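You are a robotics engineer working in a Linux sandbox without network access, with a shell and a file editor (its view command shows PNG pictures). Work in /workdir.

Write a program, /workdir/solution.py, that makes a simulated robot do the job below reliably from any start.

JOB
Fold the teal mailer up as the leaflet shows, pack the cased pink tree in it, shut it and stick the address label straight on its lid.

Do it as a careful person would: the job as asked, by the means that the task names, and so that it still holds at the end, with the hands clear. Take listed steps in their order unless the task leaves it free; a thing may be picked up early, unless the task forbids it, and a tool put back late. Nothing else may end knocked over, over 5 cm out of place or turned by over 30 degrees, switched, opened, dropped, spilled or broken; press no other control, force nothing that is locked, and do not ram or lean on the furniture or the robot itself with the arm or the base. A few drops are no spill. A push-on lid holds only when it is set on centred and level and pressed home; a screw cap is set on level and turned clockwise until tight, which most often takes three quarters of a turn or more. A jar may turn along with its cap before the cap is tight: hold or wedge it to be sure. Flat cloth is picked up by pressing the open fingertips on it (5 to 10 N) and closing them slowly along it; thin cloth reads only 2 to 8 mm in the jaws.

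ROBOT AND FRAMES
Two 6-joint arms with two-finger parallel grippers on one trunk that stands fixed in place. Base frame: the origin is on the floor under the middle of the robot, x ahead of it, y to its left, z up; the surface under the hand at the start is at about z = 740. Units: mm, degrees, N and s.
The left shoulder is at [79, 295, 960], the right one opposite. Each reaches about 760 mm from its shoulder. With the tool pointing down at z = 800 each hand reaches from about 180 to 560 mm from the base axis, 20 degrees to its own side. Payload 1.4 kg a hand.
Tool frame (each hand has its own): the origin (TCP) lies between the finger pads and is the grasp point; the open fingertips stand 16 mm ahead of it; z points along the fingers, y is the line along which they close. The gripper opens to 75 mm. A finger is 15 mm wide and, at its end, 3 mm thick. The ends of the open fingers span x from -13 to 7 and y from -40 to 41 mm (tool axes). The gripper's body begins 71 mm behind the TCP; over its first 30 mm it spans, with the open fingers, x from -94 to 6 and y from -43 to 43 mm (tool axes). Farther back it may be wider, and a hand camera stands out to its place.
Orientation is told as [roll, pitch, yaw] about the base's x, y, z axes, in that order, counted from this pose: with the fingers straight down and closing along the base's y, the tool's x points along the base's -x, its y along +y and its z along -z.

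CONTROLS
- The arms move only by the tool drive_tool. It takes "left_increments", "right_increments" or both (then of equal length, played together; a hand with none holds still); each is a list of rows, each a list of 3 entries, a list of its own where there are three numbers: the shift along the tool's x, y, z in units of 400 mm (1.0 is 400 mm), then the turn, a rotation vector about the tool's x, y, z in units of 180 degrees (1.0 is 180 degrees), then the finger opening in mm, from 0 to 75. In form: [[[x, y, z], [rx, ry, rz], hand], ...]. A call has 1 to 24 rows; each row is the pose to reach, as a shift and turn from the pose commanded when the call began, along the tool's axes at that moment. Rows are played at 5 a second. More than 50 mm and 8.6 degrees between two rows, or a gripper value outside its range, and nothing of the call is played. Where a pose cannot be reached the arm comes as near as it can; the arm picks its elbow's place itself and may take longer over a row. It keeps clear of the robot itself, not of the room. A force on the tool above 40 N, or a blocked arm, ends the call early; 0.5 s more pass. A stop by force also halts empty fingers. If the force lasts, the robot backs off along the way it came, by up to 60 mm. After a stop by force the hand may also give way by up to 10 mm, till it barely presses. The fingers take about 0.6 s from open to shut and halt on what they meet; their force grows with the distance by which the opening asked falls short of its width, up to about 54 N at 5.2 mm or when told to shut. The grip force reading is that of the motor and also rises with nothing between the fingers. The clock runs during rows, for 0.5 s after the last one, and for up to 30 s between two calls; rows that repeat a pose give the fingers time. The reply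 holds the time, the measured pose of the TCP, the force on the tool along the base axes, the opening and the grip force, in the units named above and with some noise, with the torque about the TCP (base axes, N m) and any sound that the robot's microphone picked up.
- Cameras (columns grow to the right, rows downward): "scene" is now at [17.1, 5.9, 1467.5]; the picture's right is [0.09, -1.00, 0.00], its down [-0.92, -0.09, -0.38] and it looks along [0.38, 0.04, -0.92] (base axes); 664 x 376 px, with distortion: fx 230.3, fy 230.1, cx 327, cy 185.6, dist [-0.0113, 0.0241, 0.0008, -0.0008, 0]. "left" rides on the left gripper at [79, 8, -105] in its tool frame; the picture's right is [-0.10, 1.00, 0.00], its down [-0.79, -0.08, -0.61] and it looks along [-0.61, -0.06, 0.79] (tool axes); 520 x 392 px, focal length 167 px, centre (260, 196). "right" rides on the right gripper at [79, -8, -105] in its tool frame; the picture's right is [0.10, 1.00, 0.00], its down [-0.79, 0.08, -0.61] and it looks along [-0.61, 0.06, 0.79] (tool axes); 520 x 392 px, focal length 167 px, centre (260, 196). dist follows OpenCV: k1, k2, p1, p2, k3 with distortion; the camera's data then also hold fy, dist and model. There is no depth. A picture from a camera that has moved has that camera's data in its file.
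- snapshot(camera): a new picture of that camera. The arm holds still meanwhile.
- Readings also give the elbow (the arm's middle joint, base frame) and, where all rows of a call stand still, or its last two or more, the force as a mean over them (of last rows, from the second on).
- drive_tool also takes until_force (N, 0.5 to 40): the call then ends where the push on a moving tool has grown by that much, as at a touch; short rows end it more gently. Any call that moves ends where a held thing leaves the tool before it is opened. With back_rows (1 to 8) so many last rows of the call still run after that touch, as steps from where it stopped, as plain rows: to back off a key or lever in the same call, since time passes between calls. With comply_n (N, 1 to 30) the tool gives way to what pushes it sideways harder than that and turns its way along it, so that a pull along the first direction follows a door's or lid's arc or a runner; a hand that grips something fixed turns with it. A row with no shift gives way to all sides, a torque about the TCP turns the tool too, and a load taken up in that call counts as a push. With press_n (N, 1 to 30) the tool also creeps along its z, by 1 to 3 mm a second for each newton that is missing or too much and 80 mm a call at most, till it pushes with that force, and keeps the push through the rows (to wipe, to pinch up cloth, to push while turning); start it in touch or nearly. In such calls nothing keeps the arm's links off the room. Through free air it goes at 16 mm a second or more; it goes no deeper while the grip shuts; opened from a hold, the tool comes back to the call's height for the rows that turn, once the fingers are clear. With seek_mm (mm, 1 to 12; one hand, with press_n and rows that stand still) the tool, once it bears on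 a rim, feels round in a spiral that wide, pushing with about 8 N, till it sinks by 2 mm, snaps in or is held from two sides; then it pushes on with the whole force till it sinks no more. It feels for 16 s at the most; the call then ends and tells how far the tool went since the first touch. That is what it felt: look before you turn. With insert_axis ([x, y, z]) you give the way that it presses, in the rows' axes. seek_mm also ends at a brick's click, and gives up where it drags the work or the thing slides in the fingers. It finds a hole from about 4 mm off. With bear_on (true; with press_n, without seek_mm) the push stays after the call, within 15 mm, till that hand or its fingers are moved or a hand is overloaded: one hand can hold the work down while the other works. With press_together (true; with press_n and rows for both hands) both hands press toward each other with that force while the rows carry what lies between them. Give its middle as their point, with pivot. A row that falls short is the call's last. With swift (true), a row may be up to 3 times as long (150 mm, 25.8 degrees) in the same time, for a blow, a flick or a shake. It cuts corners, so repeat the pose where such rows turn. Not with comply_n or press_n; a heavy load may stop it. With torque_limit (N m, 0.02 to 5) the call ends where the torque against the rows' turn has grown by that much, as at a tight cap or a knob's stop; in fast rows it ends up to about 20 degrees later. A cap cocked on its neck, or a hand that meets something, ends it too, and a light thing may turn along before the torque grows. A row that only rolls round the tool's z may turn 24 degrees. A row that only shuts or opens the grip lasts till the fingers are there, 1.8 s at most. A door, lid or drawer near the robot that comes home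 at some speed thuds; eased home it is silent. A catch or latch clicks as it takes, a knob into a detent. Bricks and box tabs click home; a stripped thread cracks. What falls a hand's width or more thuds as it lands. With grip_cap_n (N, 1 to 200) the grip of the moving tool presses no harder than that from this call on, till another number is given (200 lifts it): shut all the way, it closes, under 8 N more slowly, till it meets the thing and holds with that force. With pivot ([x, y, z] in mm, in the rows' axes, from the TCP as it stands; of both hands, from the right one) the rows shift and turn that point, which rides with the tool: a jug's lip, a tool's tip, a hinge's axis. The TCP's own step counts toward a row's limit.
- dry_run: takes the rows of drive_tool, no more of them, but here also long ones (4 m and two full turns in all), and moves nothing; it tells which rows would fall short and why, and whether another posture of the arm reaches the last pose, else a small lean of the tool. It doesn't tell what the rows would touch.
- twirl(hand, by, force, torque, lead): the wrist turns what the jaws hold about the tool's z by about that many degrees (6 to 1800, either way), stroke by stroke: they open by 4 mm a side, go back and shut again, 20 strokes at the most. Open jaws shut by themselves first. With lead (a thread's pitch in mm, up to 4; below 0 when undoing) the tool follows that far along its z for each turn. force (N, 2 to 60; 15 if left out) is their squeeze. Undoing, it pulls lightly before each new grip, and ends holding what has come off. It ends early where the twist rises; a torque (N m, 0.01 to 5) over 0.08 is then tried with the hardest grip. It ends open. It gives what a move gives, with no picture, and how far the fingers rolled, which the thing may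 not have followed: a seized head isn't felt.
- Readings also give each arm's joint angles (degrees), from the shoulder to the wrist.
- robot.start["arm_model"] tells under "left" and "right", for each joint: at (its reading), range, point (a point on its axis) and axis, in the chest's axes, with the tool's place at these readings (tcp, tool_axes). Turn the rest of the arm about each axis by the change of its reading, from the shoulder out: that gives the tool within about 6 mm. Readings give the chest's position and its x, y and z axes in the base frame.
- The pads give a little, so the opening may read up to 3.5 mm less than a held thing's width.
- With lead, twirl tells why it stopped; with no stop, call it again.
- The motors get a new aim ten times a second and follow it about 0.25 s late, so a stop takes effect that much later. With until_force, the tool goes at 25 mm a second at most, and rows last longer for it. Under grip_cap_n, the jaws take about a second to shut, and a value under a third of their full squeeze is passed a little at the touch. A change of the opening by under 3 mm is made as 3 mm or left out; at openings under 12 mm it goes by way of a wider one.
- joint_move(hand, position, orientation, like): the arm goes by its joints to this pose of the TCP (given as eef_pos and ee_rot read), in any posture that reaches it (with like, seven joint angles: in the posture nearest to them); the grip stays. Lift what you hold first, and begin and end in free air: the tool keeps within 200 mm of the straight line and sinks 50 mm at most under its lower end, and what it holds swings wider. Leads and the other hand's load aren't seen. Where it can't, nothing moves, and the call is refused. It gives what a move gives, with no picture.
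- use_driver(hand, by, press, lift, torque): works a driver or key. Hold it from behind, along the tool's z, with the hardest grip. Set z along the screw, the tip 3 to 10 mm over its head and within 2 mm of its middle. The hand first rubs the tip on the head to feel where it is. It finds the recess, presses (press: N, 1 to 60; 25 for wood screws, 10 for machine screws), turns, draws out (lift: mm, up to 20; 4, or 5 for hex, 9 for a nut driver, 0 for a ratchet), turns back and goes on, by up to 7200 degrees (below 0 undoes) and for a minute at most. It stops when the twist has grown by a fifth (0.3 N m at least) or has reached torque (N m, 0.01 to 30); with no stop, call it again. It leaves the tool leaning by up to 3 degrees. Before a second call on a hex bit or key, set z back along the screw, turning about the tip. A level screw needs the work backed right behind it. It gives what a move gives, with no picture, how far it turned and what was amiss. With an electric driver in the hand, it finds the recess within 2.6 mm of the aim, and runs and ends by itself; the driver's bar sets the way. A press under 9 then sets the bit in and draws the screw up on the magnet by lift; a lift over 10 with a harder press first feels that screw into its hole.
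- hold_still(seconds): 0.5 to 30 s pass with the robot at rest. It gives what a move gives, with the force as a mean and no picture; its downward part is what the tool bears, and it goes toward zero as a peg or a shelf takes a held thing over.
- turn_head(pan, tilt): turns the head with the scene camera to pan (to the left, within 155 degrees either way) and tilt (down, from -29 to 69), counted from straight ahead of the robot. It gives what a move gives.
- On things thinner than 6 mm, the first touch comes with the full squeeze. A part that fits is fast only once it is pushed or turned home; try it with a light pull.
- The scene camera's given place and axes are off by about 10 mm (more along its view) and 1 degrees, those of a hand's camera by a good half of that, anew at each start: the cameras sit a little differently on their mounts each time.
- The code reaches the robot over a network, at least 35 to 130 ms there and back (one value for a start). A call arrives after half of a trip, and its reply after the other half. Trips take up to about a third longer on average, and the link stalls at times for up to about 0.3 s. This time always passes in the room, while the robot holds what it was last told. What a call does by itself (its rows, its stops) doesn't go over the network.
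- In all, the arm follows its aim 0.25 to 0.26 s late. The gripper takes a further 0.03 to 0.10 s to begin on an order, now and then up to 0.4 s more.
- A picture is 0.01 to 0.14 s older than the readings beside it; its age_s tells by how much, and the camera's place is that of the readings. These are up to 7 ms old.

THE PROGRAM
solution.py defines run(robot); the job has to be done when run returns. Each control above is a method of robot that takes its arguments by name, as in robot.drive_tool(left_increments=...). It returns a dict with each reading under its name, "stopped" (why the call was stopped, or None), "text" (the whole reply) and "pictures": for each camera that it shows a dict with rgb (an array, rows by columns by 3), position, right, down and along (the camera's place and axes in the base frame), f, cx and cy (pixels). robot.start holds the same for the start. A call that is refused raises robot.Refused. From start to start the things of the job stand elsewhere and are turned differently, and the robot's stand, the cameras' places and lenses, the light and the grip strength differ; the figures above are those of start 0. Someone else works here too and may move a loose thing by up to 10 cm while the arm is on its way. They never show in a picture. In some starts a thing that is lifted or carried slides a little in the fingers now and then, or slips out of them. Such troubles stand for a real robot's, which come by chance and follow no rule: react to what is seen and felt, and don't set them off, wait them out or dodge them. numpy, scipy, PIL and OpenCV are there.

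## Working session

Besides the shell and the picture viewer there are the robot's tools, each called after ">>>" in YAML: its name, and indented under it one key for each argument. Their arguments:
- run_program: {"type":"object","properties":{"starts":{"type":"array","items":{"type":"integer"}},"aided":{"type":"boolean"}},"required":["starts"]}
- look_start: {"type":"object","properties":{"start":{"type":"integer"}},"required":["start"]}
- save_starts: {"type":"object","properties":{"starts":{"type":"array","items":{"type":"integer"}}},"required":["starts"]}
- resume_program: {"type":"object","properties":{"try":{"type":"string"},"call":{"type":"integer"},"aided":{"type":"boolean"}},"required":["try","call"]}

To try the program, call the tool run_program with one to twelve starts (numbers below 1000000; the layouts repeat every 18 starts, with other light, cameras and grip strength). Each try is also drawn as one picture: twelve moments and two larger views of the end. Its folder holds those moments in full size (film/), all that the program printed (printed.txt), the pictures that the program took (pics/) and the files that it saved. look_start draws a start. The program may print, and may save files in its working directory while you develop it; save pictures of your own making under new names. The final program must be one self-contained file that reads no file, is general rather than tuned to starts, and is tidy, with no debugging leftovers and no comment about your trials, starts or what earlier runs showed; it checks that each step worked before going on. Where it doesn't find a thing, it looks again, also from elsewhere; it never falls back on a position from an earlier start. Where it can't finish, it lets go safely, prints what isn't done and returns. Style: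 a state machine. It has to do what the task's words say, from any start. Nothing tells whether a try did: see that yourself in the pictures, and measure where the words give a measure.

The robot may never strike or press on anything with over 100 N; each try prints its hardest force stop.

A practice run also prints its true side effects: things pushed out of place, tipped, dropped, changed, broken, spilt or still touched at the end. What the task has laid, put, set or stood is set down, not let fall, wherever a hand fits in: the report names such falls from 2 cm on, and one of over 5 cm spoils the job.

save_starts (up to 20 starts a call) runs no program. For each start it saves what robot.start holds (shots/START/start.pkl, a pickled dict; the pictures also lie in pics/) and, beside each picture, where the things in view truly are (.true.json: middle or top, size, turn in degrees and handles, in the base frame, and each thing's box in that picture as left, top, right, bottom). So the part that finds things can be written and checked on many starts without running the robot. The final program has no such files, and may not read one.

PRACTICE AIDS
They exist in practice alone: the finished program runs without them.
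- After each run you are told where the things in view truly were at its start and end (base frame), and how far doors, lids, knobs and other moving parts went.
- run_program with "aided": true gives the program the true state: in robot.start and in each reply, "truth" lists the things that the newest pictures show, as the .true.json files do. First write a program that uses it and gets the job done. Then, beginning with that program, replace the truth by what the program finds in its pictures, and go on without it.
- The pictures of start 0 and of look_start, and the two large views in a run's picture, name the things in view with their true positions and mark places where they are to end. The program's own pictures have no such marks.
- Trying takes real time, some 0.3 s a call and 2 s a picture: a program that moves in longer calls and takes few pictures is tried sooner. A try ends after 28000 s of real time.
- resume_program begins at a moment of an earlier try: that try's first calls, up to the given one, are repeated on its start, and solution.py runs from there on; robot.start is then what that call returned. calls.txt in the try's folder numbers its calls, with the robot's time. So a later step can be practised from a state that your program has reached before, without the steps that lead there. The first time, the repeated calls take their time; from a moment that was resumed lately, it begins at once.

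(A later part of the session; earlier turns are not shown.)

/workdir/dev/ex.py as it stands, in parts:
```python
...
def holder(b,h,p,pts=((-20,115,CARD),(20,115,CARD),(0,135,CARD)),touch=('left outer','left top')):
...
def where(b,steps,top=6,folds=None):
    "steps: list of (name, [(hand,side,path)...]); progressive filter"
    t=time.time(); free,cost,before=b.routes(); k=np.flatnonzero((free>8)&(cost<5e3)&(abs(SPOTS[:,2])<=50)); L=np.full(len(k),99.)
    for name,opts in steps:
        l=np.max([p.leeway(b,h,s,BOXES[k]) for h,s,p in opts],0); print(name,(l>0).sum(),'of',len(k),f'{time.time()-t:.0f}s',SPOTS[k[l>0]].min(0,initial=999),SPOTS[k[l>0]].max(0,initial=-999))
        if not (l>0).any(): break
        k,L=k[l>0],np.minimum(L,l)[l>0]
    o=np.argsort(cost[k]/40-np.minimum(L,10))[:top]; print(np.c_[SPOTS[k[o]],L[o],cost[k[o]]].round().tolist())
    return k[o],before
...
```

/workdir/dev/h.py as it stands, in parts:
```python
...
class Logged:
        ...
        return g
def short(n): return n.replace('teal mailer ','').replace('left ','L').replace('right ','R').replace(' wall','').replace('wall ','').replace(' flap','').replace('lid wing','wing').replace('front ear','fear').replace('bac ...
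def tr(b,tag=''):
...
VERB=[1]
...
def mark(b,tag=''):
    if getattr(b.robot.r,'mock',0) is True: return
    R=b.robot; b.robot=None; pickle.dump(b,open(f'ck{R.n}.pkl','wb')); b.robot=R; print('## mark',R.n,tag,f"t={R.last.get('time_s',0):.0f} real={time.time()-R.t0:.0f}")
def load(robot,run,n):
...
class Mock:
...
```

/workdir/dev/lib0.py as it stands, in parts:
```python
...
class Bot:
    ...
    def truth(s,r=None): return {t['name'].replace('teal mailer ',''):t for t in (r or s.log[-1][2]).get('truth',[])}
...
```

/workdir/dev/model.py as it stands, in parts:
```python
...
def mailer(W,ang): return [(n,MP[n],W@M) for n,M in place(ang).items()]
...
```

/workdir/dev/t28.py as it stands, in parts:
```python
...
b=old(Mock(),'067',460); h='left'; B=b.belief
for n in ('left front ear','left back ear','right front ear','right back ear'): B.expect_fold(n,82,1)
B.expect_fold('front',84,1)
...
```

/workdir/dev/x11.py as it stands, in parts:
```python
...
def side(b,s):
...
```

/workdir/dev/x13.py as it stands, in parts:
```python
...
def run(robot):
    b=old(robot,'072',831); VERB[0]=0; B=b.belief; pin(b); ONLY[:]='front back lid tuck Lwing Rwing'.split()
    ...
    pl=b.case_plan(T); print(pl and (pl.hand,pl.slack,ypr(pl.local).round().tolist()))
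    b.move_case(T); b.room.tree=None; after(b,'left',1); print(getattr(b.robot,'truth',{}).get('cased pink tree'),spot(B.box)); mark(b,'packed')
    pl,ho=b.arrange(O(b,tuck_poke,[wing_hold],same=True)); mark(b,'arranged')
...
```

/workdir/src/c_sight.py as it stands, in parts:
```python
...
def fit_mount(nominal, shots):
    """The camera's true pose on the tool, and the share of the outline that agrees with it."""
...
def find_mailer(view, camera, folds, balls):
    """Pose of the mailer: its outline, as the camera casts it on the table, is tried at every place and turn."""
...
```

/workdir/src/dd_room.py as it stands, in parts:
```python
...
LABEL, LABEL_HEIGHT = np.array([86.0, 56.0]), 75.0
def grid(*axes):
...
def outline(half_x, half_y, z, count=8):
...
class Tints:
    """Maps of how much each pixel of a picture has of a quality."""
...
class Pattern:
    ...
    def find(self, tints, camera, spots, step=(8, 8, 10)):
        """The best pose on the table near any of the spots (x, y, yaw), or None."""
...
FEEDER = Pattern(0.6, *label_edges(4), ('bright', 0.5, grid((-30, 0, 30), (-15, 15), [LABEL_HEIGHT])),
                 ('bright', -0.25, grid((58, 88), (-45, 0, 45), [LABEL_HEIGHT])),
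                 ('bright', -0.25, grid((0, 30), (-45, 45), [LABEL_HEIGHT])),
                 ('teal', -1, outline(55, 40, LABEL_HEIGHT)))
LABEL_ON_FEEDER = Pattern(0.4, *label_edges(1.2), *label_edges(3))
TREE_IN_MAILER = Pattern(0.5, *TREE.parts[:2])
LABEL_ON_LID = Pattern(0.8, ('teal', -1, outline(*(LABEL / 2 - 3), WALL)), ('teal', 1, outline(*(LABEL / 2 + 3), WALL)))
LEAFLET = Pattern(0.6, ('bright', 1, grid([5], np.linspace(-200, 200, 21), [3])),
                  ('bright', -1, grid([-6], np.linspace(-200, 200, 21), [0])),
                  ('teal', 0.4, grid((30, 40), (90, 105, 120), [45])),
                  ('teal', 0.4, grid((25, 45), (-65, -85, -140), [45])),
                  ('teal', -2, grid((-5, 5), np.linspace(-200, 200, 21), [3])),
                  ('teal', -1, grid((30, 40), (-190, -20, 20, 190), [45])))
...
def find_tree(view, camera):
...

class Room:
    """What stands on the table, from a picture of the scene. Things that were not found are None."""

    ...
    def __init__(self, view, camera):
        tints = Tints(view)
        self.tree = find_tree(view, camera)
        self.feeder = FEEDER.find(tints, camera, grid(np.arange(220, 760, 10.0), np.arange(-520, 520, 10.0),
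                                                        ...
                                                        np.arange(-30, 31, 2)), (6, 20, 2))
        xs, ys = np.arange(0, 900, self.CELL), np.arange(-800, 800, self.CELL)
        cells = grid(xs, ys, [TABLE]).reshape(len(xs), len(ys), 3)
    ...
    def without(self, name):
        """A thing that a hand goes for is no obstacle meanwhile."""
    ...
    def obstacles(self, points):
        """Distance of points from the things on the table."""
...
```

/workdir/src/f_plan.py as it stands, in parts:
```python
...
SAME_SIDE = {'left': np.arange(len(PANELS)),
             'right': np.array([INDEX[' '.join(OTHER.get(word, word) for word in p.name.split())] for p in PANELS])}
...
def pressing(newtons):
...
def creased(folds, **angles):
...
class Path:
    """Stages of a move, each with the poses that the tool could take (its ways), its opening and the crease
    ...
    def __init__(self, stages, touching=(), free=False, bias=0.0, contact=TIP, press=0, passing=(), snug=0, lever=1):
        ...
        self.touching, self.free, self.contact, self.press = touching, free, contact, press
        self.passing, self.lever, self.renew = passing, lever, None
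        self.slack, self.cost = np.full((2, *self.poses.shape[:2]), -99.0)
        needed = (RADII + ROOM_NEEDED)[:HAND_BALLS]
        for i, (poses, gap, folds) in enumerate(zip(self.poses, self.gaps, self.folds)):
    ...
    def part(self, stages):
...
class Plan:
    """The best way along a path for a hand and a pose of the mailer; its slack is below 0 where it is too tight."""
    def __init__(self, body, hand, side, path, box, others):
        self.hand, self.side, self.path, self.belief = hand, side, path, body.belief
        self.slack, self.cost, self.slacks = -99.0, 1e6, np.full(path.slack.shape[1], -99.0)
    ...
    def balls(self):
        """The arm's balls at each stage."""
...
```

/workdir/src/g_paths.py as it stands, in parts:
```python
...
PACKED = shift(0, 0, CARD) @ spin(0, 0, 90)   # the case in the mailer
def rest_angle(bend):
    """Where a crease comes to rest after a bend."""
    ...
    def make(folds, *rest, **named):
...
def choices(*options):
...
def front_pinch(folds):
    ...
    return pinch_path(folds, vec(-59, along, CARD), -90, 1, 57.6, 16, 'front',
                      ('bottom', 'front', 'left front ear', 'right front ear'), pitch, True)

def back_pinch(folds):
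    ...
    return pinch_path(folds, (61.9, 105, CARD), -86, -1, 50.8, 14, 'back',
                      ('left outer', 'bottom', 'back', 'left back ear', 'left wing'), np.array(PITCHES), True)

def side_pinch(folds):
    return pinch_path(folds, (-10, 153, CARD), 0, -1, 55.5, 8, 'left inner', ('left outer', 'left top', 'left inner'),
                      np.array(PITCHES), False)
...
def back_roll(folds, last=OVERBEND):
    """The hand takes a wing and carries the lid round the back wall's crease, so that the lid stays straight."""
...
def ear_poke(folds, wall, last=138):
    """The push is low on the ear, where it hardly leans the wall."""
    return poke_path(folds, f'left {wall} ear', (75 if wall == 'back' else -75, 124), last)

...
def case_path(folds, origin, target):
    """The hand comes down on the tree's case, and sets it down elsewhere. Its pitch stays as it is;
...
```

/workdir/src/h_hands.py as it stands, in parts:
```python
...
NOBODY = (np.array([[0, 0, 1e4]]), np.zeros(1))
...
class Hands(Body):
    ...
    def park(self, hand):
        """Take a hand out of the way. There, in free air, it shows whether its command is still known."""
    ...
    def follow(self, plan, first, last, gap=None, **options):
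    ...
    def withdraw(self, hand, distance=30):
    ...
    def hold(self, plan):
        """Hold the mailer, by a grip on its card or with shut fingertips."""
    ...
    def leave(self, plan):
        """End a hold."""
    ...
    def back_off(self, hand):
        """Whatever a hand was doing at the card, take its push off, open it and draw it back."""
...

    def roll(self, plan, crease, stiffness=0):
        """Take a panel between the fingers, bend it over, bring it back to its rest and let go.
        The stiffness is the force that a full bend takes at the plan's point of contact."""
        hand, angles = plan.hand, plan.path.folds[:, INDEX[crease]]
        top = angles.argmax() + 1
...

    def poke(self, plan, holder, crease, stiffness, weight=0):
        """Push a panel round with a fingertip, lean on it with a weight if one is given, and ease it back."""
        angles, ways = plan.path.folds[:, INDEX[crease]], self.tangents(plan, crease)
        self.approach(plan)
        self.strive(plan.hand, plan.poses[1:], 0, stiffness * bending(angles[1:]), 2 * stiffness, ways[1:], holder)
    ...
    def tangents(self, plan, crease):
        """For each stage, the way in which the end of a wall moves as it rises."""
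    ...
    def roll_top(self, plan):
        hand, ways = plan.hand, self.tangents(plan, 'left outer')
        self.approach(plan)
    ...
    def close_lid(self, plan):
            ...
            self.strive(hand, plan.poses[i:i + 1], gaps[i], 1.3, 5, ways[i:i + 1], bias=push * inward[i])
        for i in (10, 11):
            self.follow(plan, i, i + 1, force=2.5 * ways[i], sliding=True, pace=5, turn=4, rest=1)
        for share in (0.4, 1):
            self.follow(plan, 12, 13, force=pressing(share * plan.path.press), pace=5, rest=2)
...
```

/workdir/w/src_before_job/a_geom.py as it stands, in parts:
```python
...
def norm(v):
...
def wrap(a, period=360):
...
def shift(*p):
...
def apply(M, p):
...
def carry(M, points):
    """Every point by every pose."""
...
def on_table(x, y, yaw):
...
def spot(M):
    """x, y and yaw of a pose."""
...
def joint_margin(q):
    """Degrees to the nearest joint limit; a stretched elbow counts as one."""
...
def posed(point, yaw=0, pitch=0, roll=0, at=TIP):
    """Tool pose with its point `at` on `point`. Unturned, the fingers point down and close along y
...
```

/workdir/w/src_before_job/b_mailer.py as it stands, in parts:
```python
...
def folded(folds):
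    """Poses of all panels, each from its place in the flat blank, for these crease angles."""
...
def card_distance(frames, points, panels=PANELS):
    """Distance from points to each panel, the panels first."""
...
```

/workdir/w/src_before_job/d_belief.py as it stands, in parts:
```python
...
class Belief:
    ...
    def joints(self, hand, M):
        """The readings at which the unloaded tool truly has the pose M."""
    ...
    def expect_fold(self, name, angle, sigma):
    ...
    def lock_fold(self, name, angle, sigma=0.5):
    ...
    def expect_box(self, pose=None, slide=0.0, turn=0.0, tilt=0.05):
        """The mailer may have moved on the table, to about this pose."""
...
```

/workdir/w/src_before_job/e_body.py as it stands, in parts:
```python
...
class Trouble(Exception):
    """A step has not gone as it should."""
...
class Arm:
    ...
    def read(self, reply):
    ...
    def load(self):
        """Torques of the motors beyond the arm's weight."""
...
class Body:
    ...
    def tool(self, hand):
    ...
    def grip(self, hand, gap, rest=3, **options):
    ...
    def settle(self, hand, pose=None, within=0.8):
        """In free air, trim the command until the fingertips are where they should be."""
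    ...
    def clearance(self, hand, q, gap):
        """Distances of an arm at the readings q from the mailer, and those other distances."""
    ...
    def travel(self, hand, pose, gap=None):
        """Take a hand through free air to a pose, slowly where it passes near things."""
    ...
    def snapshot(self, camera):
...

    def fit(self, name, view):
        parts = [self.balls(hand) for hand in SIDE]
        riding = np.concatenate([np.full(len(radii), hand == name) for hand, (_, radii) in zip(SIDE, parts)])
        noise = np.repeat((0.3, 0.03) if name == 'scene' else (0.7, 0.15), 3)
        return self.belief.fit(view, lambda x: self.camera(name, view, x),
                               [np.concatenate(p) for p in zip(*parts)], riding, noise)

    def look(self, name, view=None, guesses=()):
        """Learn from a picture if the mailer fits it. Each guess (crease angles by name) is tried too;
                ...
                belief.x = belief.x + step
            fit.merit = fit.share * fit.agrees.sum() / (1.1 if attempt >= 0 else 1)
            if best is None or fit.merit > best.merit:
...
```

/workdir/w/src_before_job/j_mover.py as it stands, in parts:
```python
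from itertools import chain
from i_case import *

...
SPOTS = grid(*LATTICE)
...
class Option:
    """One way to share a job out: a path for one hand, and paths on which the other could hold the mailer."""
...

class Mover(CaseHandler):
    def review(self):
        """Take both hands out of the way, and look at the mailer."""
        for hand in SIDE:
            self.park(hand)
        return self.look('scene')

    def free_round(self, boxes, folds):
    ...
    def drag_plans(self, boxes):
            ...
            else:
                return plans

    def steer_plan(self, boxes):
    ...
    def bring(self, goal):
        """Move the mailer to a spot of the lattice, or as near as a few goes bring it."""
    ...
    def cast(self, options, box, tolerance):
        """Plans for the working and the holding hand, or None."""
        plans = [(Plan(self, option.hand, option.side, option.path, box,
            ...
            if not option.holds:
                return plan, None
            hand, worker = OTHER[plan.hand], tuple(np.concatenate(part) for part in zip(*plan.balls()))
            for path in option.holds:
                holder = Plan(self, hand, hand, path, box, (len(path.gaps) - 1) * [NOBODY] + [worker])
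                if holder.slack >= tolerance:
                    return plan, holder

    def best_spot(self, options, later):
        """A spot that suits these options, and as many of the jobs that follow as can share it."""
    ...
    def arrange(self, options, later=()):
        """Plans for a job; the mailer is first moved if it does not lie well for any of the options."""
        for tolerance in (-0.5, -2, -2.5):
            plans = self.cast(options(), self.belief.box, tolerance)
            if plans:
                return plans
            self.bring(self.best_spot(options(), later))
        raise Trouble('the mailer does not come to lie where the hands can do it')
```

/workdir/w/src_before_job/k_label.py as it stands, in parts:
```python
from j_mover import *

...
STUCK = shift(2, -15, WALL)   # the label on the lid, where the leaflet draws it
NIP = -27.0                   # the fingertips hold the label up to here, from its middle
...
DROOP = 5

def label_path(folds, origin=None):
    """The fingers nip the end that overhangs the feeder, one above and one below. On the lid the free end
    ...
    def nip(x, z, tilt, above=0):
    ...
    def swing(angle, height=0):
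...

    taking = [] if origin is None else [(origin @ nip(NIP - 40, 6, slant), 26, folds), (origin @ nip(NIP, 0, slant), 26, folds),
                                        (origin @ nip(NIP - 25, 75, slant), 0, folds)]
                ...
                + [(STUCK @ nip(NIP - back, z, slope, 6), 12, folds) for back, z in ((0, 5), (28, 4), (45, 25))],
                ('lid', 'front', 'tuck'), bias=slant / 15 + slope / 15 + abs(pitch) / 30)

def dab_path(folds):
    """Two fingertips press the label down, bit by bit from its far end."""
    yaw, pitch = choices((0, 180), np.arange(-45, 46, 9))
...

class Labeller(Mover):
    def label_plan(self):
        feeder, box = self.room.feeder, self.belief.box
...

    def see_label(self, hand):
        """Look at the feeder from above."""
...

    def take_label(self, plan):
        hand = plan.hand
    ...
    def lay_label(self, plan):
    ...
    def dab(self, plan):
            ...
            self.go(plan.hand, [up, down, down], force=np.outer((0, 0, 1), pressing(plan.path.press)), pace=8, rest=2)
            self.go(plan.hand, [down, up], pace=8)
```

```bash
cd /workdir && python3 - <<'EOF'
def sub(f,a,b):
    s=open('src/'+f).read(); assert a in s,(f,a); open('src/'+f,'w').write(s.replace(a,b,1))
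sub('dd_room.py','''class Room:''','''def find_feeder(view, camera):
    return FEEDER.find(Tints(view), camera, grid(np.arange(220, 760, 10.0), np.arange(-520, 520, 10.0),
                                                 np.arange(-60, 61, 15)))


def find_leaflet(view, camera):
    return LEAFLET.find(Tints(view), camera, grid(np.arange(520, 860, 6.0), np.arange(-240, 241, 20.0),
                                                  np.arange(-30, 31, 2)), (6, 20, 2))


FINDERS = {'tree': find_tree, 'feeder': find_feeder, 'leaflet': find_leaflet}


class Room:''')
s=open('src/dd_room.py').read(); a=s.index("        self.tree = find_tree(view, camera)"); b=s.index("        xs, ys = np.arange(0, 900")
s=s[:a]+"        self.tree, self.feeder, self.leaflet = (find(view, camera) for find in FINDERS.values())\n"+s[b:]
open('src/dd_room.py','w').write(s)
sub('f_plan.py','''        self.passing, self.lever, self.renew = passing, lever, None
''','''        self.passing, self.lever, self.renew = passing, lever, None
        self.crease = np.ptp(self.folds, axis=0).argmax()
''')
sub('f_plan.py',"self.hand, self.side, self.path, self.belief = hand, side, path, body.belief","self.hand, self.side, self.path, self.belief, self.holder = hand, side, path, body.belief, None")
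sub('h_hands.py','def roll(self, plan, crease, stiffness=0):','def roll(self, plan, stiffness=0):')
sub('h_hands.py','hand, angles = plan.hand, plan.path.folds[:, INDEX[crease]]','hand, angles = plan.hand, plan.path.folds[:, plan.path.crease]')
sub('h_hands.py','def poke(self, plan, holder, crease, stiffness, weight=0):','def poke(self, plan, stiffness, weight=0):')
sub('h_hands.py','''        angles, ways = plan.path.folds[:, INDEX[crease]], self.tangents(plan, crease)
''','''        holder, angles = plan.holder, plan.path.folds[:, plan.path.crease]
        ways = self.tangents(plan, PANELS[plan.path.crease].name)
''')
sub('e_body.py',"            fit.merit = fit.share * fit.agrees.sum() / (1.1 if attempt >= 0 else 1)","            fit.merit = fit.share * fit.agrees.sum() / (1.1 if attempt >= 0 else 1.04 if attempt < -1 else 1)")
sub('e_body.py','''    def fit(self, name, view):
        parts = [self.balls(hand) for hand in SIDE]
        riding = np.concatenate([np.full(len(radii), hand == name) for hand, (_, radii) in zip(SIDE, parts)])
''','''    def both_arms(self):
        return tuple(np.concatenate(part) for part in zip(*map(self.balls, SIDE)))

    def fit(self, name, view):
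        riding = np.concatenate([np.full(len(self.balls(hand)[1]), hand == name) for hand in SIDE])
''')
sub('e_body.py','''        return self.belief.fit(view, lambda x: self.camera(name, view, x),
                               [np.concatenate(p) for p in zip(*parts)], riding, noise)''','''        return self.belief.fit(view, lambda x: self.camera(name, view, x), self.both_arms(), riding, noise)''')
sub('j_mover.py','from i_case import *','from h_hands import *')
sub('j_mover.py','''class Mover(CaseHandler):
    def review(self):
        """Take both hands out of the way, and look at the mailer."""
        for hand in SIDE:
            self.park(hand)
        return self.look('scene')
''','''class Mover(Hands):
    def overview(self):
        """A picture of the scene with both hands out of the way, and its camera's pose."""
        for hand in SIDE:
            self.park(hand)
        view = self.snapshot('scene')
        return view, self.camera('scene', view)

    def review(self, guesses=()):
        """Look at the mailer, and search the table if it is not where it should be."""
        view, camera = self.overview()
        if not self.look('scene', view, guesses).good:
            self.belief.expect_box(find_mailer(view, camera, self.belief.folds, self.both_arms()), 8, 4)
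            if not self.look('scene', view, guesses).good:
                raise Trouble('the mailer is not to be made out')
''')
sub('j_mover.py','''"""Plans for the working and the holding hand, or None."""''','''"""A plan for the working hand, with one for its holder where the option asks for it, or None."""''')
sub('j_mover.py',"                return plan, None\n","                return plan\n")
sub('j_mover.py','''                holder = Plan(self, hand, hand, path, box, (len(path.gaps) - 1) * [NOBODY] + [worker])
                if holder.slack >= tolerance:
                    return plan, holder''','''                plan.holder = Plan(self, hand, hand, path, box, (len(path.gaps) - 1) * [NOBODY] + [worker])
                if plan.holder.slack >= tolerance:
                    return plan''')
sub('j_mover.py','''"""Plans for a job;''','''"""A plan for a job;''')
sub('j_mover.py','''            plans = self.cast(options(), self.belief.box, tolerance)
            if plans:
                return plans
''','''            plan = self.cast(options(), self.belief.box, tolerance)
            if plan:
                return plan
''')
EOF
cat > src/i_case.py <<'EOF'
from j_mover import *

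# ---------------------------------------------------------------------------
# Fetching things, and moving the tree's case
# ---------------------------------------------------------------------------

CASE_BALLS = np.c_[grid((-35, -12, 12, 35), (-10, 10), (18, 24)), np.full(16, 18)]
WORK_CENTRE = np.array([380, 50])


class CaseHandler(Mover):
    def see(self, name, camera):
        view = self.snapshot(camera)
        return FINDERS[name](view, self.camera(camera, view))

    def seek(self, name):
        """Find a thing with the scene camera, or else from above with the hands; tells if it was found."""
        pose = FINDERS[name](*self.overview())
        for hand, s in SIDE.items():
            for x, y in ((520, 300), (480, 120), (380, 400)):
                if pose is None:
                    with suppress(Trouble):
                        self.travel(hand, posed((x, s * y, 930), pitch=-25), 75)
                        pose = self.see(name, hand)
            self.park(hand)
        setattr(self.room, name, pose)
        return pose is not None

    def errand(self, name, make):
        """The best plan to fetch a thing along the path that `make` gives for its pose, or None."""
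        box = self.belief.box
        with self.room.without(name) as pose:
            path = make(self.belief.folds, inv(box) @ pose)
            return self.cast([Option(hand, 'left', path, self.belief.folds) for hand in SIDE], box, -2)

    def deliveries(self, name, make, count, folds):
        """Options for the end of an errand, by those ways on which its first `count` stages can be done."""
        box, options = self.belief.box, []
        with self.room.without(name) as pose:
            path = make(folds, inv(box) @ pose)
            for hand in SIDE:
                taking, leaving = path.part(slice(count)), path.part(slice(count, None))
                leaving.slack[:, Plan(self, hand, 'left', taking, box, NOBODY).slacks < -1] = -99
                options.append(Option(hand, 'left', leaving, folds))
        return options

    def case_plan(self, target):
        return self.errand('tree', lambda folds, origin: case_path(folds, origin, inv(self.belief.box) @ target))

    def remoteness(self, places):
        """How far the case at these poses is from where the work is done."""
        return norm(carry(places, outline(54, 30, 20, 5))[..., :2] - WORK_CENTRE).min(-1)

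    def lay_bys(self):
        """Free places for the case, those farthest from the work first."""
        places = on_table(*grid(np.arange(self.room.edge + 45, 680, 15), np.arange(100, 520, 15), np.arange(0, 180, 15)).T)
        rim = carry(places, np.vstack([outline(54, 30, 20, 5), outline(22, 48, 20, 3)]))
        card = card_distance(self.belief.box @ folded(self.belief.folds), rim).min(0)
        with self.room.without('tree'):
            free = np.minimum(self.room.obstacles(rim), card - 10).min(1)
        order = np.argsort(-np.minimum(self.remoteness(places), 380) - np.minimum(free, 40))
        order = order[(free[order] > 12) & (rim[order, :, 0].min(1) > self.room.edge + 12)]
        holds = places[order, None] @ posed((0, 0, 25), *choices((0, 180), (-30, 0, 30)), at=PAD)
        return places[order[joint_margin(self.belief.joints('left', holds)).max(1) > 8]]

    def move_case(self, target):
        """Pick the case up where it is seen to lie, and set it down at a pose."""
        for _ in range(5):
            plan, believed = self.case_plan(target), self.room.tree
            if plan is None:
                raise Trouble('no hand can move the case')
            hand, arm = plan.hand, self.arms[plan.hand]
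            self.park(OTHER[hand])
            self.travel(hand, plan.poses[0], 75)
            self.settle(hand)
            self.room.tree = self.see('tree', hand)
            if self.room.tree is None:
                raise Trouble('the case is not where it was')
            if norm(spot(inv(believed) @ self.room.tree)) < 8:
                break
        grasp, put = self.room.tree @ inv(believed) @ plan.poses[1], plan.poses[2]
        self.go(hand, [grasp @ shift(0, 0, -45), grasp], pace=12, rest=1)
        self.grip(hand, 0, rest=6, grip_cap_n=18)
        if not 35 < arm.opening < 60:
            raise Trouble('the fingers have missed the case')
        self.room.tree, arm.held = None, np.c_[carry(inv(put) @ target, CASE_BALLS[:, :3]), CASE_BALLS[:, 3]]
        try:
            self.go(hand, shift(0, 0, 20) @ grasp, pace=10)
            self.set_down(hand, put)
        except Trouble:
            if arm.opening > 35:
                self.set_down(hand, grasp)
            raise
        finally:
            arm.held = arm.held[:0]
        self.room.tree = target

    def set_down(self, hand, pose):
        self.travel(hand, shift(0, 0, 20) @ pose)
        self.settle(hand, shift(0, 0, 8) @ pose)
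        self.go(hand, pose, force=pressing(2), pace=5, rest=1)
        self.go(hand, self.tool(hand))
        self.grip(hand, 63, rest=3, grip_cap_n=200)
        self.go(hand, shift(0, 0, 75) @ pose)
EOF
python3 - <<'EOF'
import re
s=open('/workdir/src/k_label.py').read()
s=s.replace('from j_mover import *','from i_case import *').replace('class Labeller(Mover):','class Labeller(CaseHandler):')
s=re.sub(r"\n +self\.lag\(hand, [^\n]*\)(?=\n)","",s)
a=s.index('    def label_plan'); b=s.index('    def see_label'); s=s[:a]+s[b:]
s=s.replace('def label_path(folds, origin=None):','def label_path(folds, feeder):')
a=s.index('    taking = [] if'); b=s.index("                ('lid', 'front', 'tuck'), bias")
s=s[:a]+'''    origin, steep = feeder @ shift(0, 0, LABEL_HEIGHT), slope + DROOP
    return Path([(origin @ nip(NIP - back, z, slant), gap, folds) for back, z, gap in ((40, 6, 26), (0, 0, 26), (25, 75, 0))]
                + [(pose, 0, folds) for pose in (swing(steep, 45), swing(steep, 5), swing(steep),
                                                 swing(steep * 2 / 3), swing(steep / 3), swing(4))]
                + [(STUCK @ nip(NIP - back, z, slope, 6), 12, folds) for back, z in ((0, 5), (28, 4), (45, 25))],
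'''+s[b:]
a=s.index('    def see_label'); b=s.index('    def take_label')
s=s[:a]+'''    def see_label(self):
        """Look at the feeder from above; gives the pose of the label on it, or None."""
        hand = HAND[np.sign(self.room.feeder[1, 3])]
        views = self.room.feeder @ posed((-10, 0, 135), *choices(range(-90, 91, 15), (-20, 0, 20)))
        self.travel(hand, views[joint_margin(self.belief.joints(hand, views)).argmax()], 75)
        view = self.snapshot(hand)
        near = spot(self.room.feeder) + grid(*2 * [np.arange(-40, 41, 8)], np.arange(-20, 21, 10))
        tints, camera = Tints(view), self.camera(hand, view)
        found = FEEDER.find(tints, camera, near)
        return None if found is None else LABEL_ON_FEEDER.find(tints, camera, spot(found)[None], (4, 4, 4))

'''+s[b:]
s=s.replace('''        for i in (10, 11):
            self.follow(plan, i, i + 1, sliding=True, pace=4, rest=1)
''','''        for i in (10, 11):
            self.follow(plan, i, i + 1, sliding=True, pace=4, rest=1)
''')
s=s.replace("            self.go(plan.hand, [down, up], pace=8)\n","            self.go(plan.hand, [down, up], pace=8)\n        self.withdraw(plan.hand)\n")
open('/workdir/src/k_label.py','w').write(s)
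EOF
cat > src/l_job.py <<'EOF'
from collections import Counter
from functools import partial
from k_label import *

# ---------------------------------------------------------------------------
# The state machine
# ---------------------------------------------------------------------------

SHUT = {'lid': 90.5, 'back': 90.5, 'tuck': 89, 'left wing': 89, 'right wing': 89}


class State:
    """A state's work tells whether it has succeeded; then the next state follows. Otherwise the machine
    goes back to the fallback, or stays, until the state's tries are used up."""

    def __init__(self, name, work, tries=3, fallback=None, optional=False):
        self.name, self.work, self.tries, self.fallback, self.optional = name, work, tries, fallback or name, optional


class Fold(State):
    """A hand acts along a path until the first crease of those that it leaves bent has come far enough
    (with `watched`, the sum of so many). Firm creases stay as they are from then on."""

    def __init__(self, name, makers, act, leaves, enough, side=None, holds=(), any_hand=False, watched=1, firm=False,
                 **more):
        super().__init__(name, self.fold, **more)
        self.makers, self.act, self.leaves, self.enough = makers, act, leaves, enough
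        self.sides, self.holds, self.any_hand = [side] if side else list(SIDE), holds, any_hand
        self.watched, self.firm = watched, firm

    def outcome(self, side=None):
        mirror = SAME_SIDE[side or self.sides[0]]
        return {PANELS[mirror[INDEX[name]]].name: angle for name, angle in self.leaves.items()}

    def reached(self, folds):
        return sum(folds[INDEX[name]] for name in list(self.outcome())[:self.watched]) >= self.enough

    def options(self, folds):
        paths = [(side, make(folds[SAME_SIDE[side]])) for side in self.sides for make in self.makers]
        return [Option(hand, side, path, folds, self.holds) for side, path in paths if path
                for hand in (SIDE if self.any_hand else [side])]

    def fold(self, job):
        belief = job.belief
        if self.reached(belief.folds):
            return True
        plan = job.arrange(lambda: self.options(belief.folds), job.outlook())
        hoped = self.outcome(plan.side)
        before = {name: belief.fold(name) for name in hoped}
        bends = plan.path.folds.max(0)[SAME_SIDE[plan.side]]
        sprung = {name: max(before[name], rest_angle(bends[INDEX[name]])) for name in hoped}
        if not self.firm:
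            crease = PANELS[SAME_SIDE[plan.side][plan.path.crease]].name
            hoped[crease] = min(hoped[crease], sprung[crease])
        job.doubts = [before, {name: (before[name] + hoped[name]) / 2 for name in hoped}, sprung, hoped]
        if plan.holder:
            job.hold(plan.holder)
        felt = self.act(job, plan)
        for name, angle in (sprung if felt is False else hoped).items():
            belief.expect_fold(name, angle, 1 if felt else 6)
        belief.expect_box(None, 2, 1.2)
        guesses = [] if felt else job.doubts[:3]
        job.look(plan.hand, guesses=guesses)
        job.park(plan.hand)
        if plan.holder:
            job.leave(plan.holder)
        if self.firm and felt is not False and self.reached(belief.folds):
            guesses = []
            for name, angle in hoped.items():
                belief.lock_fold(name, angle)
        job.review(guesses)
        job.doubts = []
        return self.reached(belief.folds)


class Job(Labeller):
    def __init__(self, robot):
        super().__init__(robot)
        self.index, self.failures, self.doubts = 0, Counter(), []

    def run(self):
        while self.index < len(STATES):
            state = STATES[self.index]
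            try:
                worked = state.work(self)
            except Trouble as trouble:
                print(f'{state.name}: {trouble}')
                worked = False
                self.recover()
            self.failures[state.name] += not worked
            spent = self.failures[state.name] >= state.tries
            if worked or spent and state.optional:
                self.index += 1
            elif spent:
                print('Not done:', '; '.join(state.name for state in STATES[self.index:]))
                return
            else:
                self.index = [state.name for state in STATES].index(state.fallback)
        print('The mailer is folded, packed, shut and labelled.')

    def recover(self):
        """Let go, first with the hand that presses less, and see how things stand."""
        for hand in sorted(SIDE, key=lambda hand: -self.arms[hand].force[2]):
            self.back_off(hand)
            with suppress(Trouble):
                self.park(hand)
        self.belief.expect_box(None, 6, 4)
        with suppress(Trouble):
            self.review(self.doubts)
        self.doubts = []

    def outlook(self):
        """The options of the next few folds, for the creases as they will then stand."""
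        folds = self.belief.folds
        for i, state in enumerate(STATES[self.index:self.index + 6]):
            if isinstance(state, Fold) and not state.reached(folds):
                if i:
                    yield state.options(folds)
                folds = creased(folds, **state.outcome())

    def mount_cameras(self):
        """Find where the hands' cameras sit."""
        for hand, s in SIDE.items():
            arm, best = self.arms[hand], 0
            for y, pitch in ((250, -45), (150, -25), (330, -10)):
                if best < 0.8:
                    self.travel(hand, posed((420, s * y, 1020), pitch=pitch))
                    shots = []
                    for gap in (0, 40, 75):
                        self.grip(hand, gap)
                        shots.append((self.snapshot(hand), arm.opening))
                    mount, share = fit_mount(arm.given_mount, shots)
                    if share > best:
                        arm.mount, best = mount, share
            self.park(hand)
            if best < 0.5:
                return False
        return True

    def survey(self):
        """Find the mailer, and look at it from many sides, which shows how the arms truly stand."""
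        view, camera = self.overview()
        self.room = Room(view, camera)
        self.belief.expect_box(find_mailer(view, camera, self.belief.folds, self.both_arms()), 8, 4)
        if not self.look('scene', view).good:
            return False
        middle = apply(self.belief.box, (30, 0, 0))
        for hand, s in SIDE.items():
            for x, y, z, yaw, pitch, roll in ((20, 60, 150, -20, -10, 0), (-20, 60, 110, -80, -15, 20),
                                              (0, 30, 100, -80, -15, -25), (20, 40, 90, 30, -10, -20),
                                              (30, 0, 80, -20, -30, 25), (-40, 90, 90, -120, 0, 0)):
                poses = posed(middle + (x, s * y, z) + grid((0, 50, 100), (0, s * 70), (0, 40)), s * yaw, pitch, s * roll)
                q = self.belief.joints(hand, poses)
                fine = (joint_margin(q) > 5) & (self.clearance(hand, q, 75).min(-1) > 15)
                if fine.any():
                    self.travel(hand, poses[fine.argmax()], 75)
                    self.look(hand)
            self.park(hand)
        self.review()
        self.room = Room(*self.overview())
        for name in FINDERS:
            if getattr(self.room, name) is None:
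                self.seek(name)
        return self.room.tree is not None and self.room.feeder is not None

    def clear_table(self):
        """Set the case aside, if that makes room for the work."""
        if self.room.tree is None and not self.seek('tree'):
            return False
        places = self.lay_bys()
        for place in places[self.remoteness(places) > self.remoteness(self.room.tree) + 50][:200:5]:
            if self.case_plan(place):
                self.move_case(place)
                self.review()
                break
        return True

    def packed(self):
        view, camera = self.overview()
        near = spot(self.belief.box @ PACKED) + grid(*2 * [np.arange(-24, 25, 8)], (-10, 0, 10, 170, 180, 190))
        return TREE_IN_MAILER.find(Tints(view), camera, near) is not None

    def pack(self):
        if not self.packed():
            if not self.seek('tree'):
                return False
            path = partial(case_path, target=PACKED)
            self.arrange(lambda: self.deliveries('tree', path, 2, self.belief.folds), self.outlook())
            self.move_case(self.belief.box @ PACKED)
            self.belief.expect_box(None, 2, 1)
            self.review()
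        self.room.tree = None
        return self.packed()

    def line_up(self):
        """Once it is shut the mailer cannot be steered, so it has to lie well for the label too."""
        def jobs():
            shut = creased(self.belief.folds, **SHUT)
            return STATES[self.index + 1].options(self.belief.folds), self.deliveries('feeder', label_path, 3, shut)

        def fine():
            return all(self.cast(options, self.belief.box, -0.5) for options in jobs())

        if not fine():
            first, second = jobs()
            self.bring(self.best_spot(first, [second]))
        return fine()

    def label_on_lid(self):
        view, camera = self.overview()
        near = spot(self.belief.box @ STUCK) + grid(*2 * [np.arange(-32, 33, 8)], np.arange(-20, 21, 10))
        return LABEL_ON_LID.find(Tints(view), camera, near) is not None

    def label(self):
        if not self.label_on_lid():
            seen = self.see_label()
            if seen is None:
                return self.seek('feeder') and False
            self.room.feeder = seen
            plan = self.errand('feeder', label_path)
            if plan is None:
                raise Trouble('no hand can bring the label')
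            self.take_label(plan)
            self.lay_label(plan)
        return self.label_on_lid()

    def smooth(self):
        folds = self.belief.folds
        plan = self.cast([Option(hand, 'left', dab_path(folds), folds) for hand in SIDE], self.belief.box, -2)
        if plan is None:
            return False
        self.dab(plan)
        self.review()
        return self.label_on_lid()


def back_rolls(last):
    """A maker for rolls of the back wall up to an angle, while that is a gain."""
    return lambda folds: back_roll(folds, last) if rest_angle(last) > folds[INDEX['back']] + 12 else None


ANY_HOLD = (fingertip_hold, front_hold)
CLOSED_SIDE = {'left inner': 100, 'left top': 80, 'left outer': 89.6, 'left front ear': 89.5, 'left back ear': 89.5,
               'front': 89, 'back': 85.5}
STATES = [
    State('find where the cameras sit', Job.mount_cameras, tries=2),
    State('survey the table', Job.survey),
    State('make room', Job.clear_table, optional=True),
    *[Fold(f'lift the {side} edge', [side_pinch], Job.pinch, {'left top': 18, 'left inner': 5}, 14, side, watched=2,
           tries=5) for side in SIDE],
    Fold('crease the front wall', [front_pinch], Job.pinch, {'front': 40}, 31, tries=6),
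    Fold('raise the front wall', [front_roll], Job.roll, {'front': 79}, 66, tries=4),
    Fold('crease the back wall', [back_pinch], Job.pinch, {'back': 12}, 8, tries=5),
    Fold('raise the back wall', [back_rolls(last) for last in (138, 120, 100)], partial(Job.roll, stiffness=3.4),
         {'back': 74, 'lid': 3, 'left wing': 5}, 62, holds=ANY_HOLD, tries=5),
    Fold('set the back wall', [partial(wall_poke, wall='back')], partial(Job.poke, stiffness=3, weight=18),
         {'back': 86, 'left back ear': -12, 'right back ear': -12}, 81, holds=ANY_HOLD, optional=True),
    *[Fold(f'fold in the {side} {wall} ear', [partial(ear_poke, wall=wall)], partial(Job.poke, stiffness=1.7),
           {f'left {wall} ear': 79}, 66, side, ANY_HOLD, tries=4) for side in SIDE for wall in ('back', 'front')],
    Fold('straighten the back wall', [partial(wall_poke, wall='back', last=97)], partial(Job.poke, stiffness=3),
         {'back': 86}, 84, holds=ANY_HOLD[::-1], tries=1, optional=True),
    *[state for side in SIDE for state in (
        Fold(f'crease the top of the {side} side', [top_roll], Job.roll_top,
             {'left top': 57, 'left inner': 14, 'left outer': 26}, 52, side, [front_hold], watched=2, tries=4),
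        Fold(f'close the {side} side', [side_close], Job.close_side, CLOSED_SIDE, 92, side, [front_hold], firm=True,
             tries=4))],
    State('pack the tree', Job.pack, tries=5),
    Fold('bend the tuck flap', [tuck_poke], partial(Job.poke, stiffness=3.5), {'tuck': 70}, 52, holds=[wing_hold],
         firm=True, tries=4),
    *[Fold(f'bend the {side} wing', [wing_poke], partial(Job.poke, stiffness=3), {'left wing': 87}, 76, side,
           [tuck_hold], firm=True, tries=5) for side in SIDE],
    State('line the mailer up', Job.line_up, optional=True),
    Fold('shut the lid', [lid_close], Job.close_lid, SHUT, 82, firm=True, tries=4, fallback='bend the left wing'),
    State('lay the label on the lid', Job.label),
    State('press the label down', Job.smooth)]


def run(robot):
    Job(robot).run()
EOF
cat > dev/job.py <<'EOF'
"logging wrapper round the whole job"
from h import *
import h, l_job, traceback
from l_job import *
VERB[0]=0
def ypr(M): return Rotation.from_matrix((M@DOWN)[...,:3,:3]).as_euler('ZXY',degrees=True)[...,[0,2,1]].round().astype(int).tolist()
def mock(b): return getattr(b.robot.r,'mock',0) is True
def wrapm(cls,name,post=None,pre=None):
    f=getattr(cls,name)
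    def g(s,*a,**k):
        t=time.time()
        if pre: pre(s,*a)
        r=f(s,*a,**k)
        if post: post(s,r,time.time()-t,*a)
        return r
    setattr(cls,name,g)
wrapm(Mover,'best_spot',lambda s,r,t,*a:print('  spot',SPOTS[r],f'{t:.0f}s'))
wrapm(Mover,'arrange',lambda s,p,t,*a:print('  use',p.hand[0]+p.side[0],f'{p.slack:.0f}',ypr(p.local[[1,-1]]),*(('hold',p.holder.path.touching[0],f'{p.holder.slack:.0f}') if p.holder else ()),'at',spot(s.belief.box).round(),f'{t:.0f}s'))
wrapm(Mover,'advance',lambda s,r,t,B:print('  advance',s.robot.n,len(B),r,spot(s.belief.box).round(),f'{t:.0f}s'))
wrapm(CaseHandler,'move_case',lambda s,r,t,P:print('  case to',spot(P).round(),s.robot.truth.get('cased pink tree',{}).get('centre')))
def line(b):
    R=b.robot; T=R.truth; B=b.belief; out=[]
    tru={short(n):t['now'] for n,t in T.items() if 'now' in t and n in R.fresh}
    for p,a,l in zip(PANELS,B.folds,B.locked):
        n=short(p.name); t=tru.get(n); old=SEEN.get(n,(0,0))
        if abs(a-old[0])>3 or t is not None and abs(t-old[1])>3: out.append(f"{n} {'?' if t is None else round(t)}/{a:.0f}"); SEEN[n]=(a,old[1] if t is None else t)
    m=T.get('teal mailer') if 'teal mailer' in R.fresh else None
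    return ' '.join(out)+(f" | box {m['centre'][0]:.0f} {m['centre'][1]:.0f} {wrap(m['yaw']+90):.0f}"+(f" TILT {m['tilt']}" if m['tilt']>1 else '') if m else ' |')+' est '+' '.join(f'{v:.0f}' for v in spot(B.box))
SEEN={}; STOP=[None]
class Halt(BaseException): pass
def logged(state):
    w=state.work
    def g(b):
        if state.name==STOP[0]: save(b); raise Halt
        n,t=b.robot.n,time.time(); save(b); r='TROUBLE'
        try: r=w(b); return r
        finally:
            if b.robot.n>n or r is not True: print(f'{n}-{b.robot.n} [{b.index}] {state.name}: {r} |',line(b),f'{time.time()-t:.0f}s',flush=True)
    state.work=g
for s in STATES: logged(s)
def save(b):
    if mock(b): return
    R=b.robot; b.robot=None; pickle.dump(b,open(f'ck{R.n}.pkl','wb')); b.robot=R
def go(b,stop=None):
    STOP[0]=stop
    try: b.run()
    except Halt: print('halt',b.robot.n)
def resume(robot,run,n,index=None,stop=None):
    b=load(robot,run,n)
    if not isinstance(b,Job): b.__class__=Job; b.failures=Counter(); b.doubts=[]
    b.failures=Counter()
    if index is not None: b.index=index if isinstance(index,int) else [s.name for s in STATES].index(index)
    if mock(b):
        b.see=lambda n,c:b.room.tree; b.seek=lambda n:True; b.see_label=lambda:b.room.feeder
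        b.packed=lambda:b.room.tree is None or norm((inv(b.belief.box)@b.room.tree)[:2,3])<20
        b.label_on_lid=lambda c=iter([False]+9*[True]):next(c)
        f=Hands.close_side; 
        for s in STATES:
            if getattr(s,'act',None) is f: s.act=lambda j,p:f(j,p) or True
    go(b,stop); return b
def run(robot): go(Job(Logged(robot)))
EOF
cat > dev/mk.py <<'EOF'
"python3 mk.py RUN N INDEX [stop]: the job on the mock robot from a checkpoint"
from job import *
a=sys.argv; os.makedirs('/tmp/mock',exist_ok=True); os.chdir('/tmp/mock')
resume(Mock(),a[1],int(a[2]),int(a[3]) if len(a)>3 else None,a[4] if len(a)>4 else None)
EOF
ls runs/049_start7/*.pkl | tr '\n' ' ' | cut -c1-600
```

```text
runs/049_start7/ck36.pkl runs/049_start7/fit017.pkl runs/049_start7/fit019.pkl runs/049_start7/fit021.pkl runs/049_start7/fit023.pkl runs/049_start7/fit025.pkl runs/049_start7/fit027.pkl runs/049_start7/fit030.pkl runs/049_start7/fit032.pkl runs/049_start7/fit034.pkl runs/049_start7/left0.pkl runs/049_start7/left1.pkl runs/049_start7/right0.pkl runs/049_start7/right1.pkl runs/049_start7/scene0.pkl runs/049_start7/scene1.pkl 
```

```bash
cd /workdir && python3 - <<'EOF'
s=open('dev/job.py').read()
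s=s.replace("    b.failures=Counter()\n","""    b.failures=Counter(); b.clicks=getattr(b,'clicks',0)
    if not hasattr(b.belief,'locked'): b.belief.locked=np.arange(len(PANELS))==0
    for a in b.arms.values(): a.held=getattr(a,'held',np.zeros((0,4)))
    if getattr(b,'room',None) is None:
        _,name,v,_,_=pickle.load(open(glob.glob(f'/workdir/runs/{run}*/scene1.pkl')[0],'rb')); b.room=Room(v,b.camera(name,v))
""")
open('dev/job.py','w').write(s)
EOF
cd dev; ls ../runs | grep 049; (timeout 570 python3 mk.py 049_start0 42 2 > ../w/m0.txt 2>&1 &) ; timeout 570 python3 mk.py 049_start7 36 2 > ../w/m7.txt 2>&1; cut -c1-200 ../w/m0.txt | tail -60; echo; cut -c1-200 ../w/m7.txt | tail -30
```

```text
049_start0
049_start1
049_start11
049_start12
049_start14
049_start15
049_start16
049_start3
049_start5
049_start7
42-62 [2] make room: True |  | est 303 114 30 4s
  spot [360.   0.  10.] 80s
  advance 92 6 False [340.  20.  12.] 4s
  advance 117 2 True [359.   0.  10.] 3s
  use ll 2 [[0, -1, -2], [0, -1, 47]] at [359.   0.  10.] 94s
  MOCK clear left [ -2.9 116.2  -4.2  63.9 354.4]
62-144 [3] lift the left edge: True | Ltop ?/18 Linner ?/5 | est 359 0 10 96s
  use rr 3 [[0, -17, 2], [0, -17, -47]] at [359.   0.  10.] 1s
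  MOCK clear right [ -3.5  50.7  -3.5  63.2 332.5]
144-168 [4] lift the right edge: True | Rtop ?/18 Rinner ?/5 | est 359 0 10 2s
  use ll 2 [[-90, -1, 3], [-90, -1, -47]] at [359.   0.  10.] 1s
  MOCK clear left [ -3.5 101.9  -3.1  76.5 338.5]
168-192 [5] crease the front wall: False | front ?/24 | est 359 0 10 2s
  use ll 2 [[-90, -10, 3], [-90, -10, -47]] at [359.   0.  10.] 1s
  MOCK clear left [ -3.5  85.9  -4.4  76.5 326. ]
192-216 [5] crease the front wall: True | front ?/39 | est 359 0 10 3s
  use ll 7 [[-90, -25, 15], [-90, -25, 4]] at [359.   0.  10.] 0s
216-235 [6] raise the front wall: True | front ?/79 | est 359 0 10 1s
  use ll 2 [[-86, -1, -2], [-86, -1, 47]] at [359.   0.  10.] 0s
  MOCK clear left [ -2.7 126.9  -4.5  66.5 319. ]
235-256 [7] crease the back wall: True | back ?/12 | est 359 0 10 1s
  use ll 4 [[-24, -12, -62], [-83, -73, -16]] hold bottom 6 at [359.   0.  10.] 60s
256-298 [8] raise the back wall: True | back ?/70 Lwing ?/5 | est 359 0 10 62s
  use ll 3 [[-15, 10, -60], [-15, 10, -60]] hold bottom 6 at [359.   0.  10.] 16s
298-326 [9] set the back wall: True | back ?/83 Lbear ?/-12 Rbear ?/-12 | est 359 0 10 18s
  use ll 2 [[-15, 10, -50], [45, 0, -50]] hold bottom 7 at [359.   0.  10.] 9s
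326-356 [10] fold in the left back ear: True | Lbear ?/79 | est 359 0 10 11s
  use ll 1 [[-105, -10, 30], [-135, -40, 30]] hold bottom 7 at [359.   0.  10.] 11s
  MOCK limit left 21.3 plate 2.5 [ 60.6  14.6 153.7 -16.7 106.2 -40.8]
356-390 [11] fold in the left front ear: True | Lfear ?/79 | est 359 0 10 18s
  spot [400. -60. -30.] 111s
  advance 406 5 True [400. -60. -30.] 1s
  use rr 2 [[-15, 30, 30], [-30, -20, 40]] hold bottom 7 at [400. -60. -30.] 143s
390-439 [12] fold in the right back ear: True | Rbear ?/79 | est 400 -60 -30 146s
  use rr 1 [[135, 20, -20], [150, -40, -40]] hold bottom 7 at [400. -60. -30.] 10s
439-473 [13] fold in the right front ear: True | Rfear ?/79 | est 400 -60 -30 26s
  use rr 4 [[-45, 50, 10], [-45, 50, 10]] hold front 13 at [400. -60. -30.] 8s
473-502 [14] straighten the back wall: False | front ?/85 | est 400 -60 -30 9s
  use ll 1 [[0, -28, -58], [0, -28, 2]] hold front 6 at [400. -60. -30.] 1s
502-541 [15] crease the top of the left side: True | Louter ?/26 Ltop ?/57 Linner ?/14 | est 400 -60 -30 5s
  use ll 6 [[0, -40, -42], [0, -40, 0]] hold front 6 at [400. -60. -30.] 0s
541-628 [16] close the left side: True | front ?/89 Lfear ?/90 Lbear ?/90 Louter ?/90 Ltop ?/80 Linner ?/100 | est 400 -60 -30 5s
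  spot [380.   0.  10.] 48s
  advance 640 5 True [380.   0.  10.] 1s
  use rr 2 [[0, -28, 58], [0, -28, -2]] hold front 4 at [380.   0.  10.] 55s
628-687 [17] crease the top of the right side: True | Router ?/26 Rtop ?/57 Rinner ?/14 | est 380 0 10 57s
  use rr 11 [[0, -30, 42], [0, -30, 0]] hold front 4 at [380.   0.  10.] 0s
687-774 [18] close the right side: True | Rfear ?/90 Rbear ?/90 Router ?/90 Rtop ?/80 Rinner ?/100 | est 380 0 10 4s
  spot [ 340. -160.   20.] 37s
  advance 789 6 True [ 340. -160.   20.] 1s
  use ll 3 [[-90, -30, 0], [-90, -30, 0]] at [ 340. -160.   20.] 43s
  MOCK clear left [286.2 -24.9   6.2  71.8 510.7]
  case to [ 340. -160.  110.] None
774-811 [19] pack the tree: True |  | est 340 -160 20 49s
  use rr 0 [[30, -20, 0], [30, -30, 0]] hold lid 5 at [ 340. -160.   20.] 8s
811-849 [20] bend the tuck flap: True | tuck ?/70 | est 340 -160 20 10s
  use ll 3 [[15, 20, -60], [15, -20, -60]] hold tuck 2 at [ 340. -160.   20.] 5s
849-891 [21] bend the left wing: True | Lwing ?/87 | est 340 -160 20 8s
  use rr 0 [[-90, 50, 40], [-105, 40, 30]] hold tuck 11 at [ 340. -160.   20.] 6s
891-931 [22] bend the right wing: True | Rwing ?/87 | est 340 -160 20 10s

  spot [440.  40. -20.] 90s
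  advance 433 5 True [440.  40. -20.] 2s
  use rr 2 [[-15, 30, 30], [-15, -30, 50]] hold bottom 7 at [440.  40. -20.] 126s
417-466 [12] fold in the right back ear: True | Rbear ?/79 | est 440 40 -20 128s
  use rr 0 [[-45, -10, 50], [-30, 10, 50]] hold bottom 7 at [440.  40. -20.] 11s
466-499 [13] fold in the right front ear: True | Rfear ?/79 | est 440 40 -20 38s
  use rr 4 [[-30, 40, 40], [-30, 40, 40]] hold front 18 at [440.  40. -20.] 7s
499-528 [14] straighten the back wall: False | front ?/85 | est 440 40 -20 8s
  use ll 1 [[0, -28, -58], [0, -28, 2]] hold front 6 at [440.  40. -20.] 0s
528-567 [15] crease the top of the left side: True | Louter ?/26 Ltop ?/57 Linner ?/14 | est 440 40 -20 3s
  use ll 6 [[0, -40, -42], [0, -40, 0]] hold front 6 at [440.  40. -20.] 0s
567-654 [16] close the left side: True | front ?/89 Lfear ?/90 Lbear ?/90 Louter ?/90 Ltop ?/80 Linner ?/100 | est 440 40 -20 4s
  spot [360. 180.  20.] 29s
  advance 667 7 True [360. 180.  20.] 1s
  use rr 1 [[0, -28, 58], [0, -28, -2]] hold front 4 at [360. 180.  20.] 33s
654-713 [17] crease the top of the right side: True | Router ?/26 Rtop ?/57 Rinner ?/14 | est 360 180 20 37s
  use rr 6 [[0, -40, 42], [0, -40, 0]] hold front 3 at [360. 180.  20.] 0s
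713-797 [18] close the right side: True | Rfear ?/90 Rbear ?/90 Router ?/90 Rtop ?/80 Rinner ?/100 | est 360 180 20 5s
  spot [280.  20.  30.] 37s
  advance 812 7 True [280.  20.  30.] 2s
  use ll 3 [[-90, -30, 0], [-90, -30, 0]] at [280.  20.  30.] 42s
  MOCK clear left [134.5 -24.9   6.2  77.4 517. ]
  case to [280.  20. 120.] None
797-834 [19] pack the tree: True |  | est 280 20 30 48s
  use ll 3 [[-90, -40, -40], [-90, -40, -30]] hold lid -0 at [280.  20.  30.] 9s
834-866 [20] bend the tuck flap: True | tuck ?/70 | est 280 20 30 11s
  use ll 3 [[30, 40, -30], [15, -30, -50]] hold tuck 3 at [280.  20.  30.] 6s
866-907 [21] bend the left wing: True | Lwing ?/87 | est 280 20 30 8s
  use rr 0 [[-60, 40, 50], [-75, 30, 50]] hold tuck 6 at [280.  20.  30.] 6s
907-945 [22] bend the right wing: True | Rwing ?/87 | est 280 20 30 9s
```

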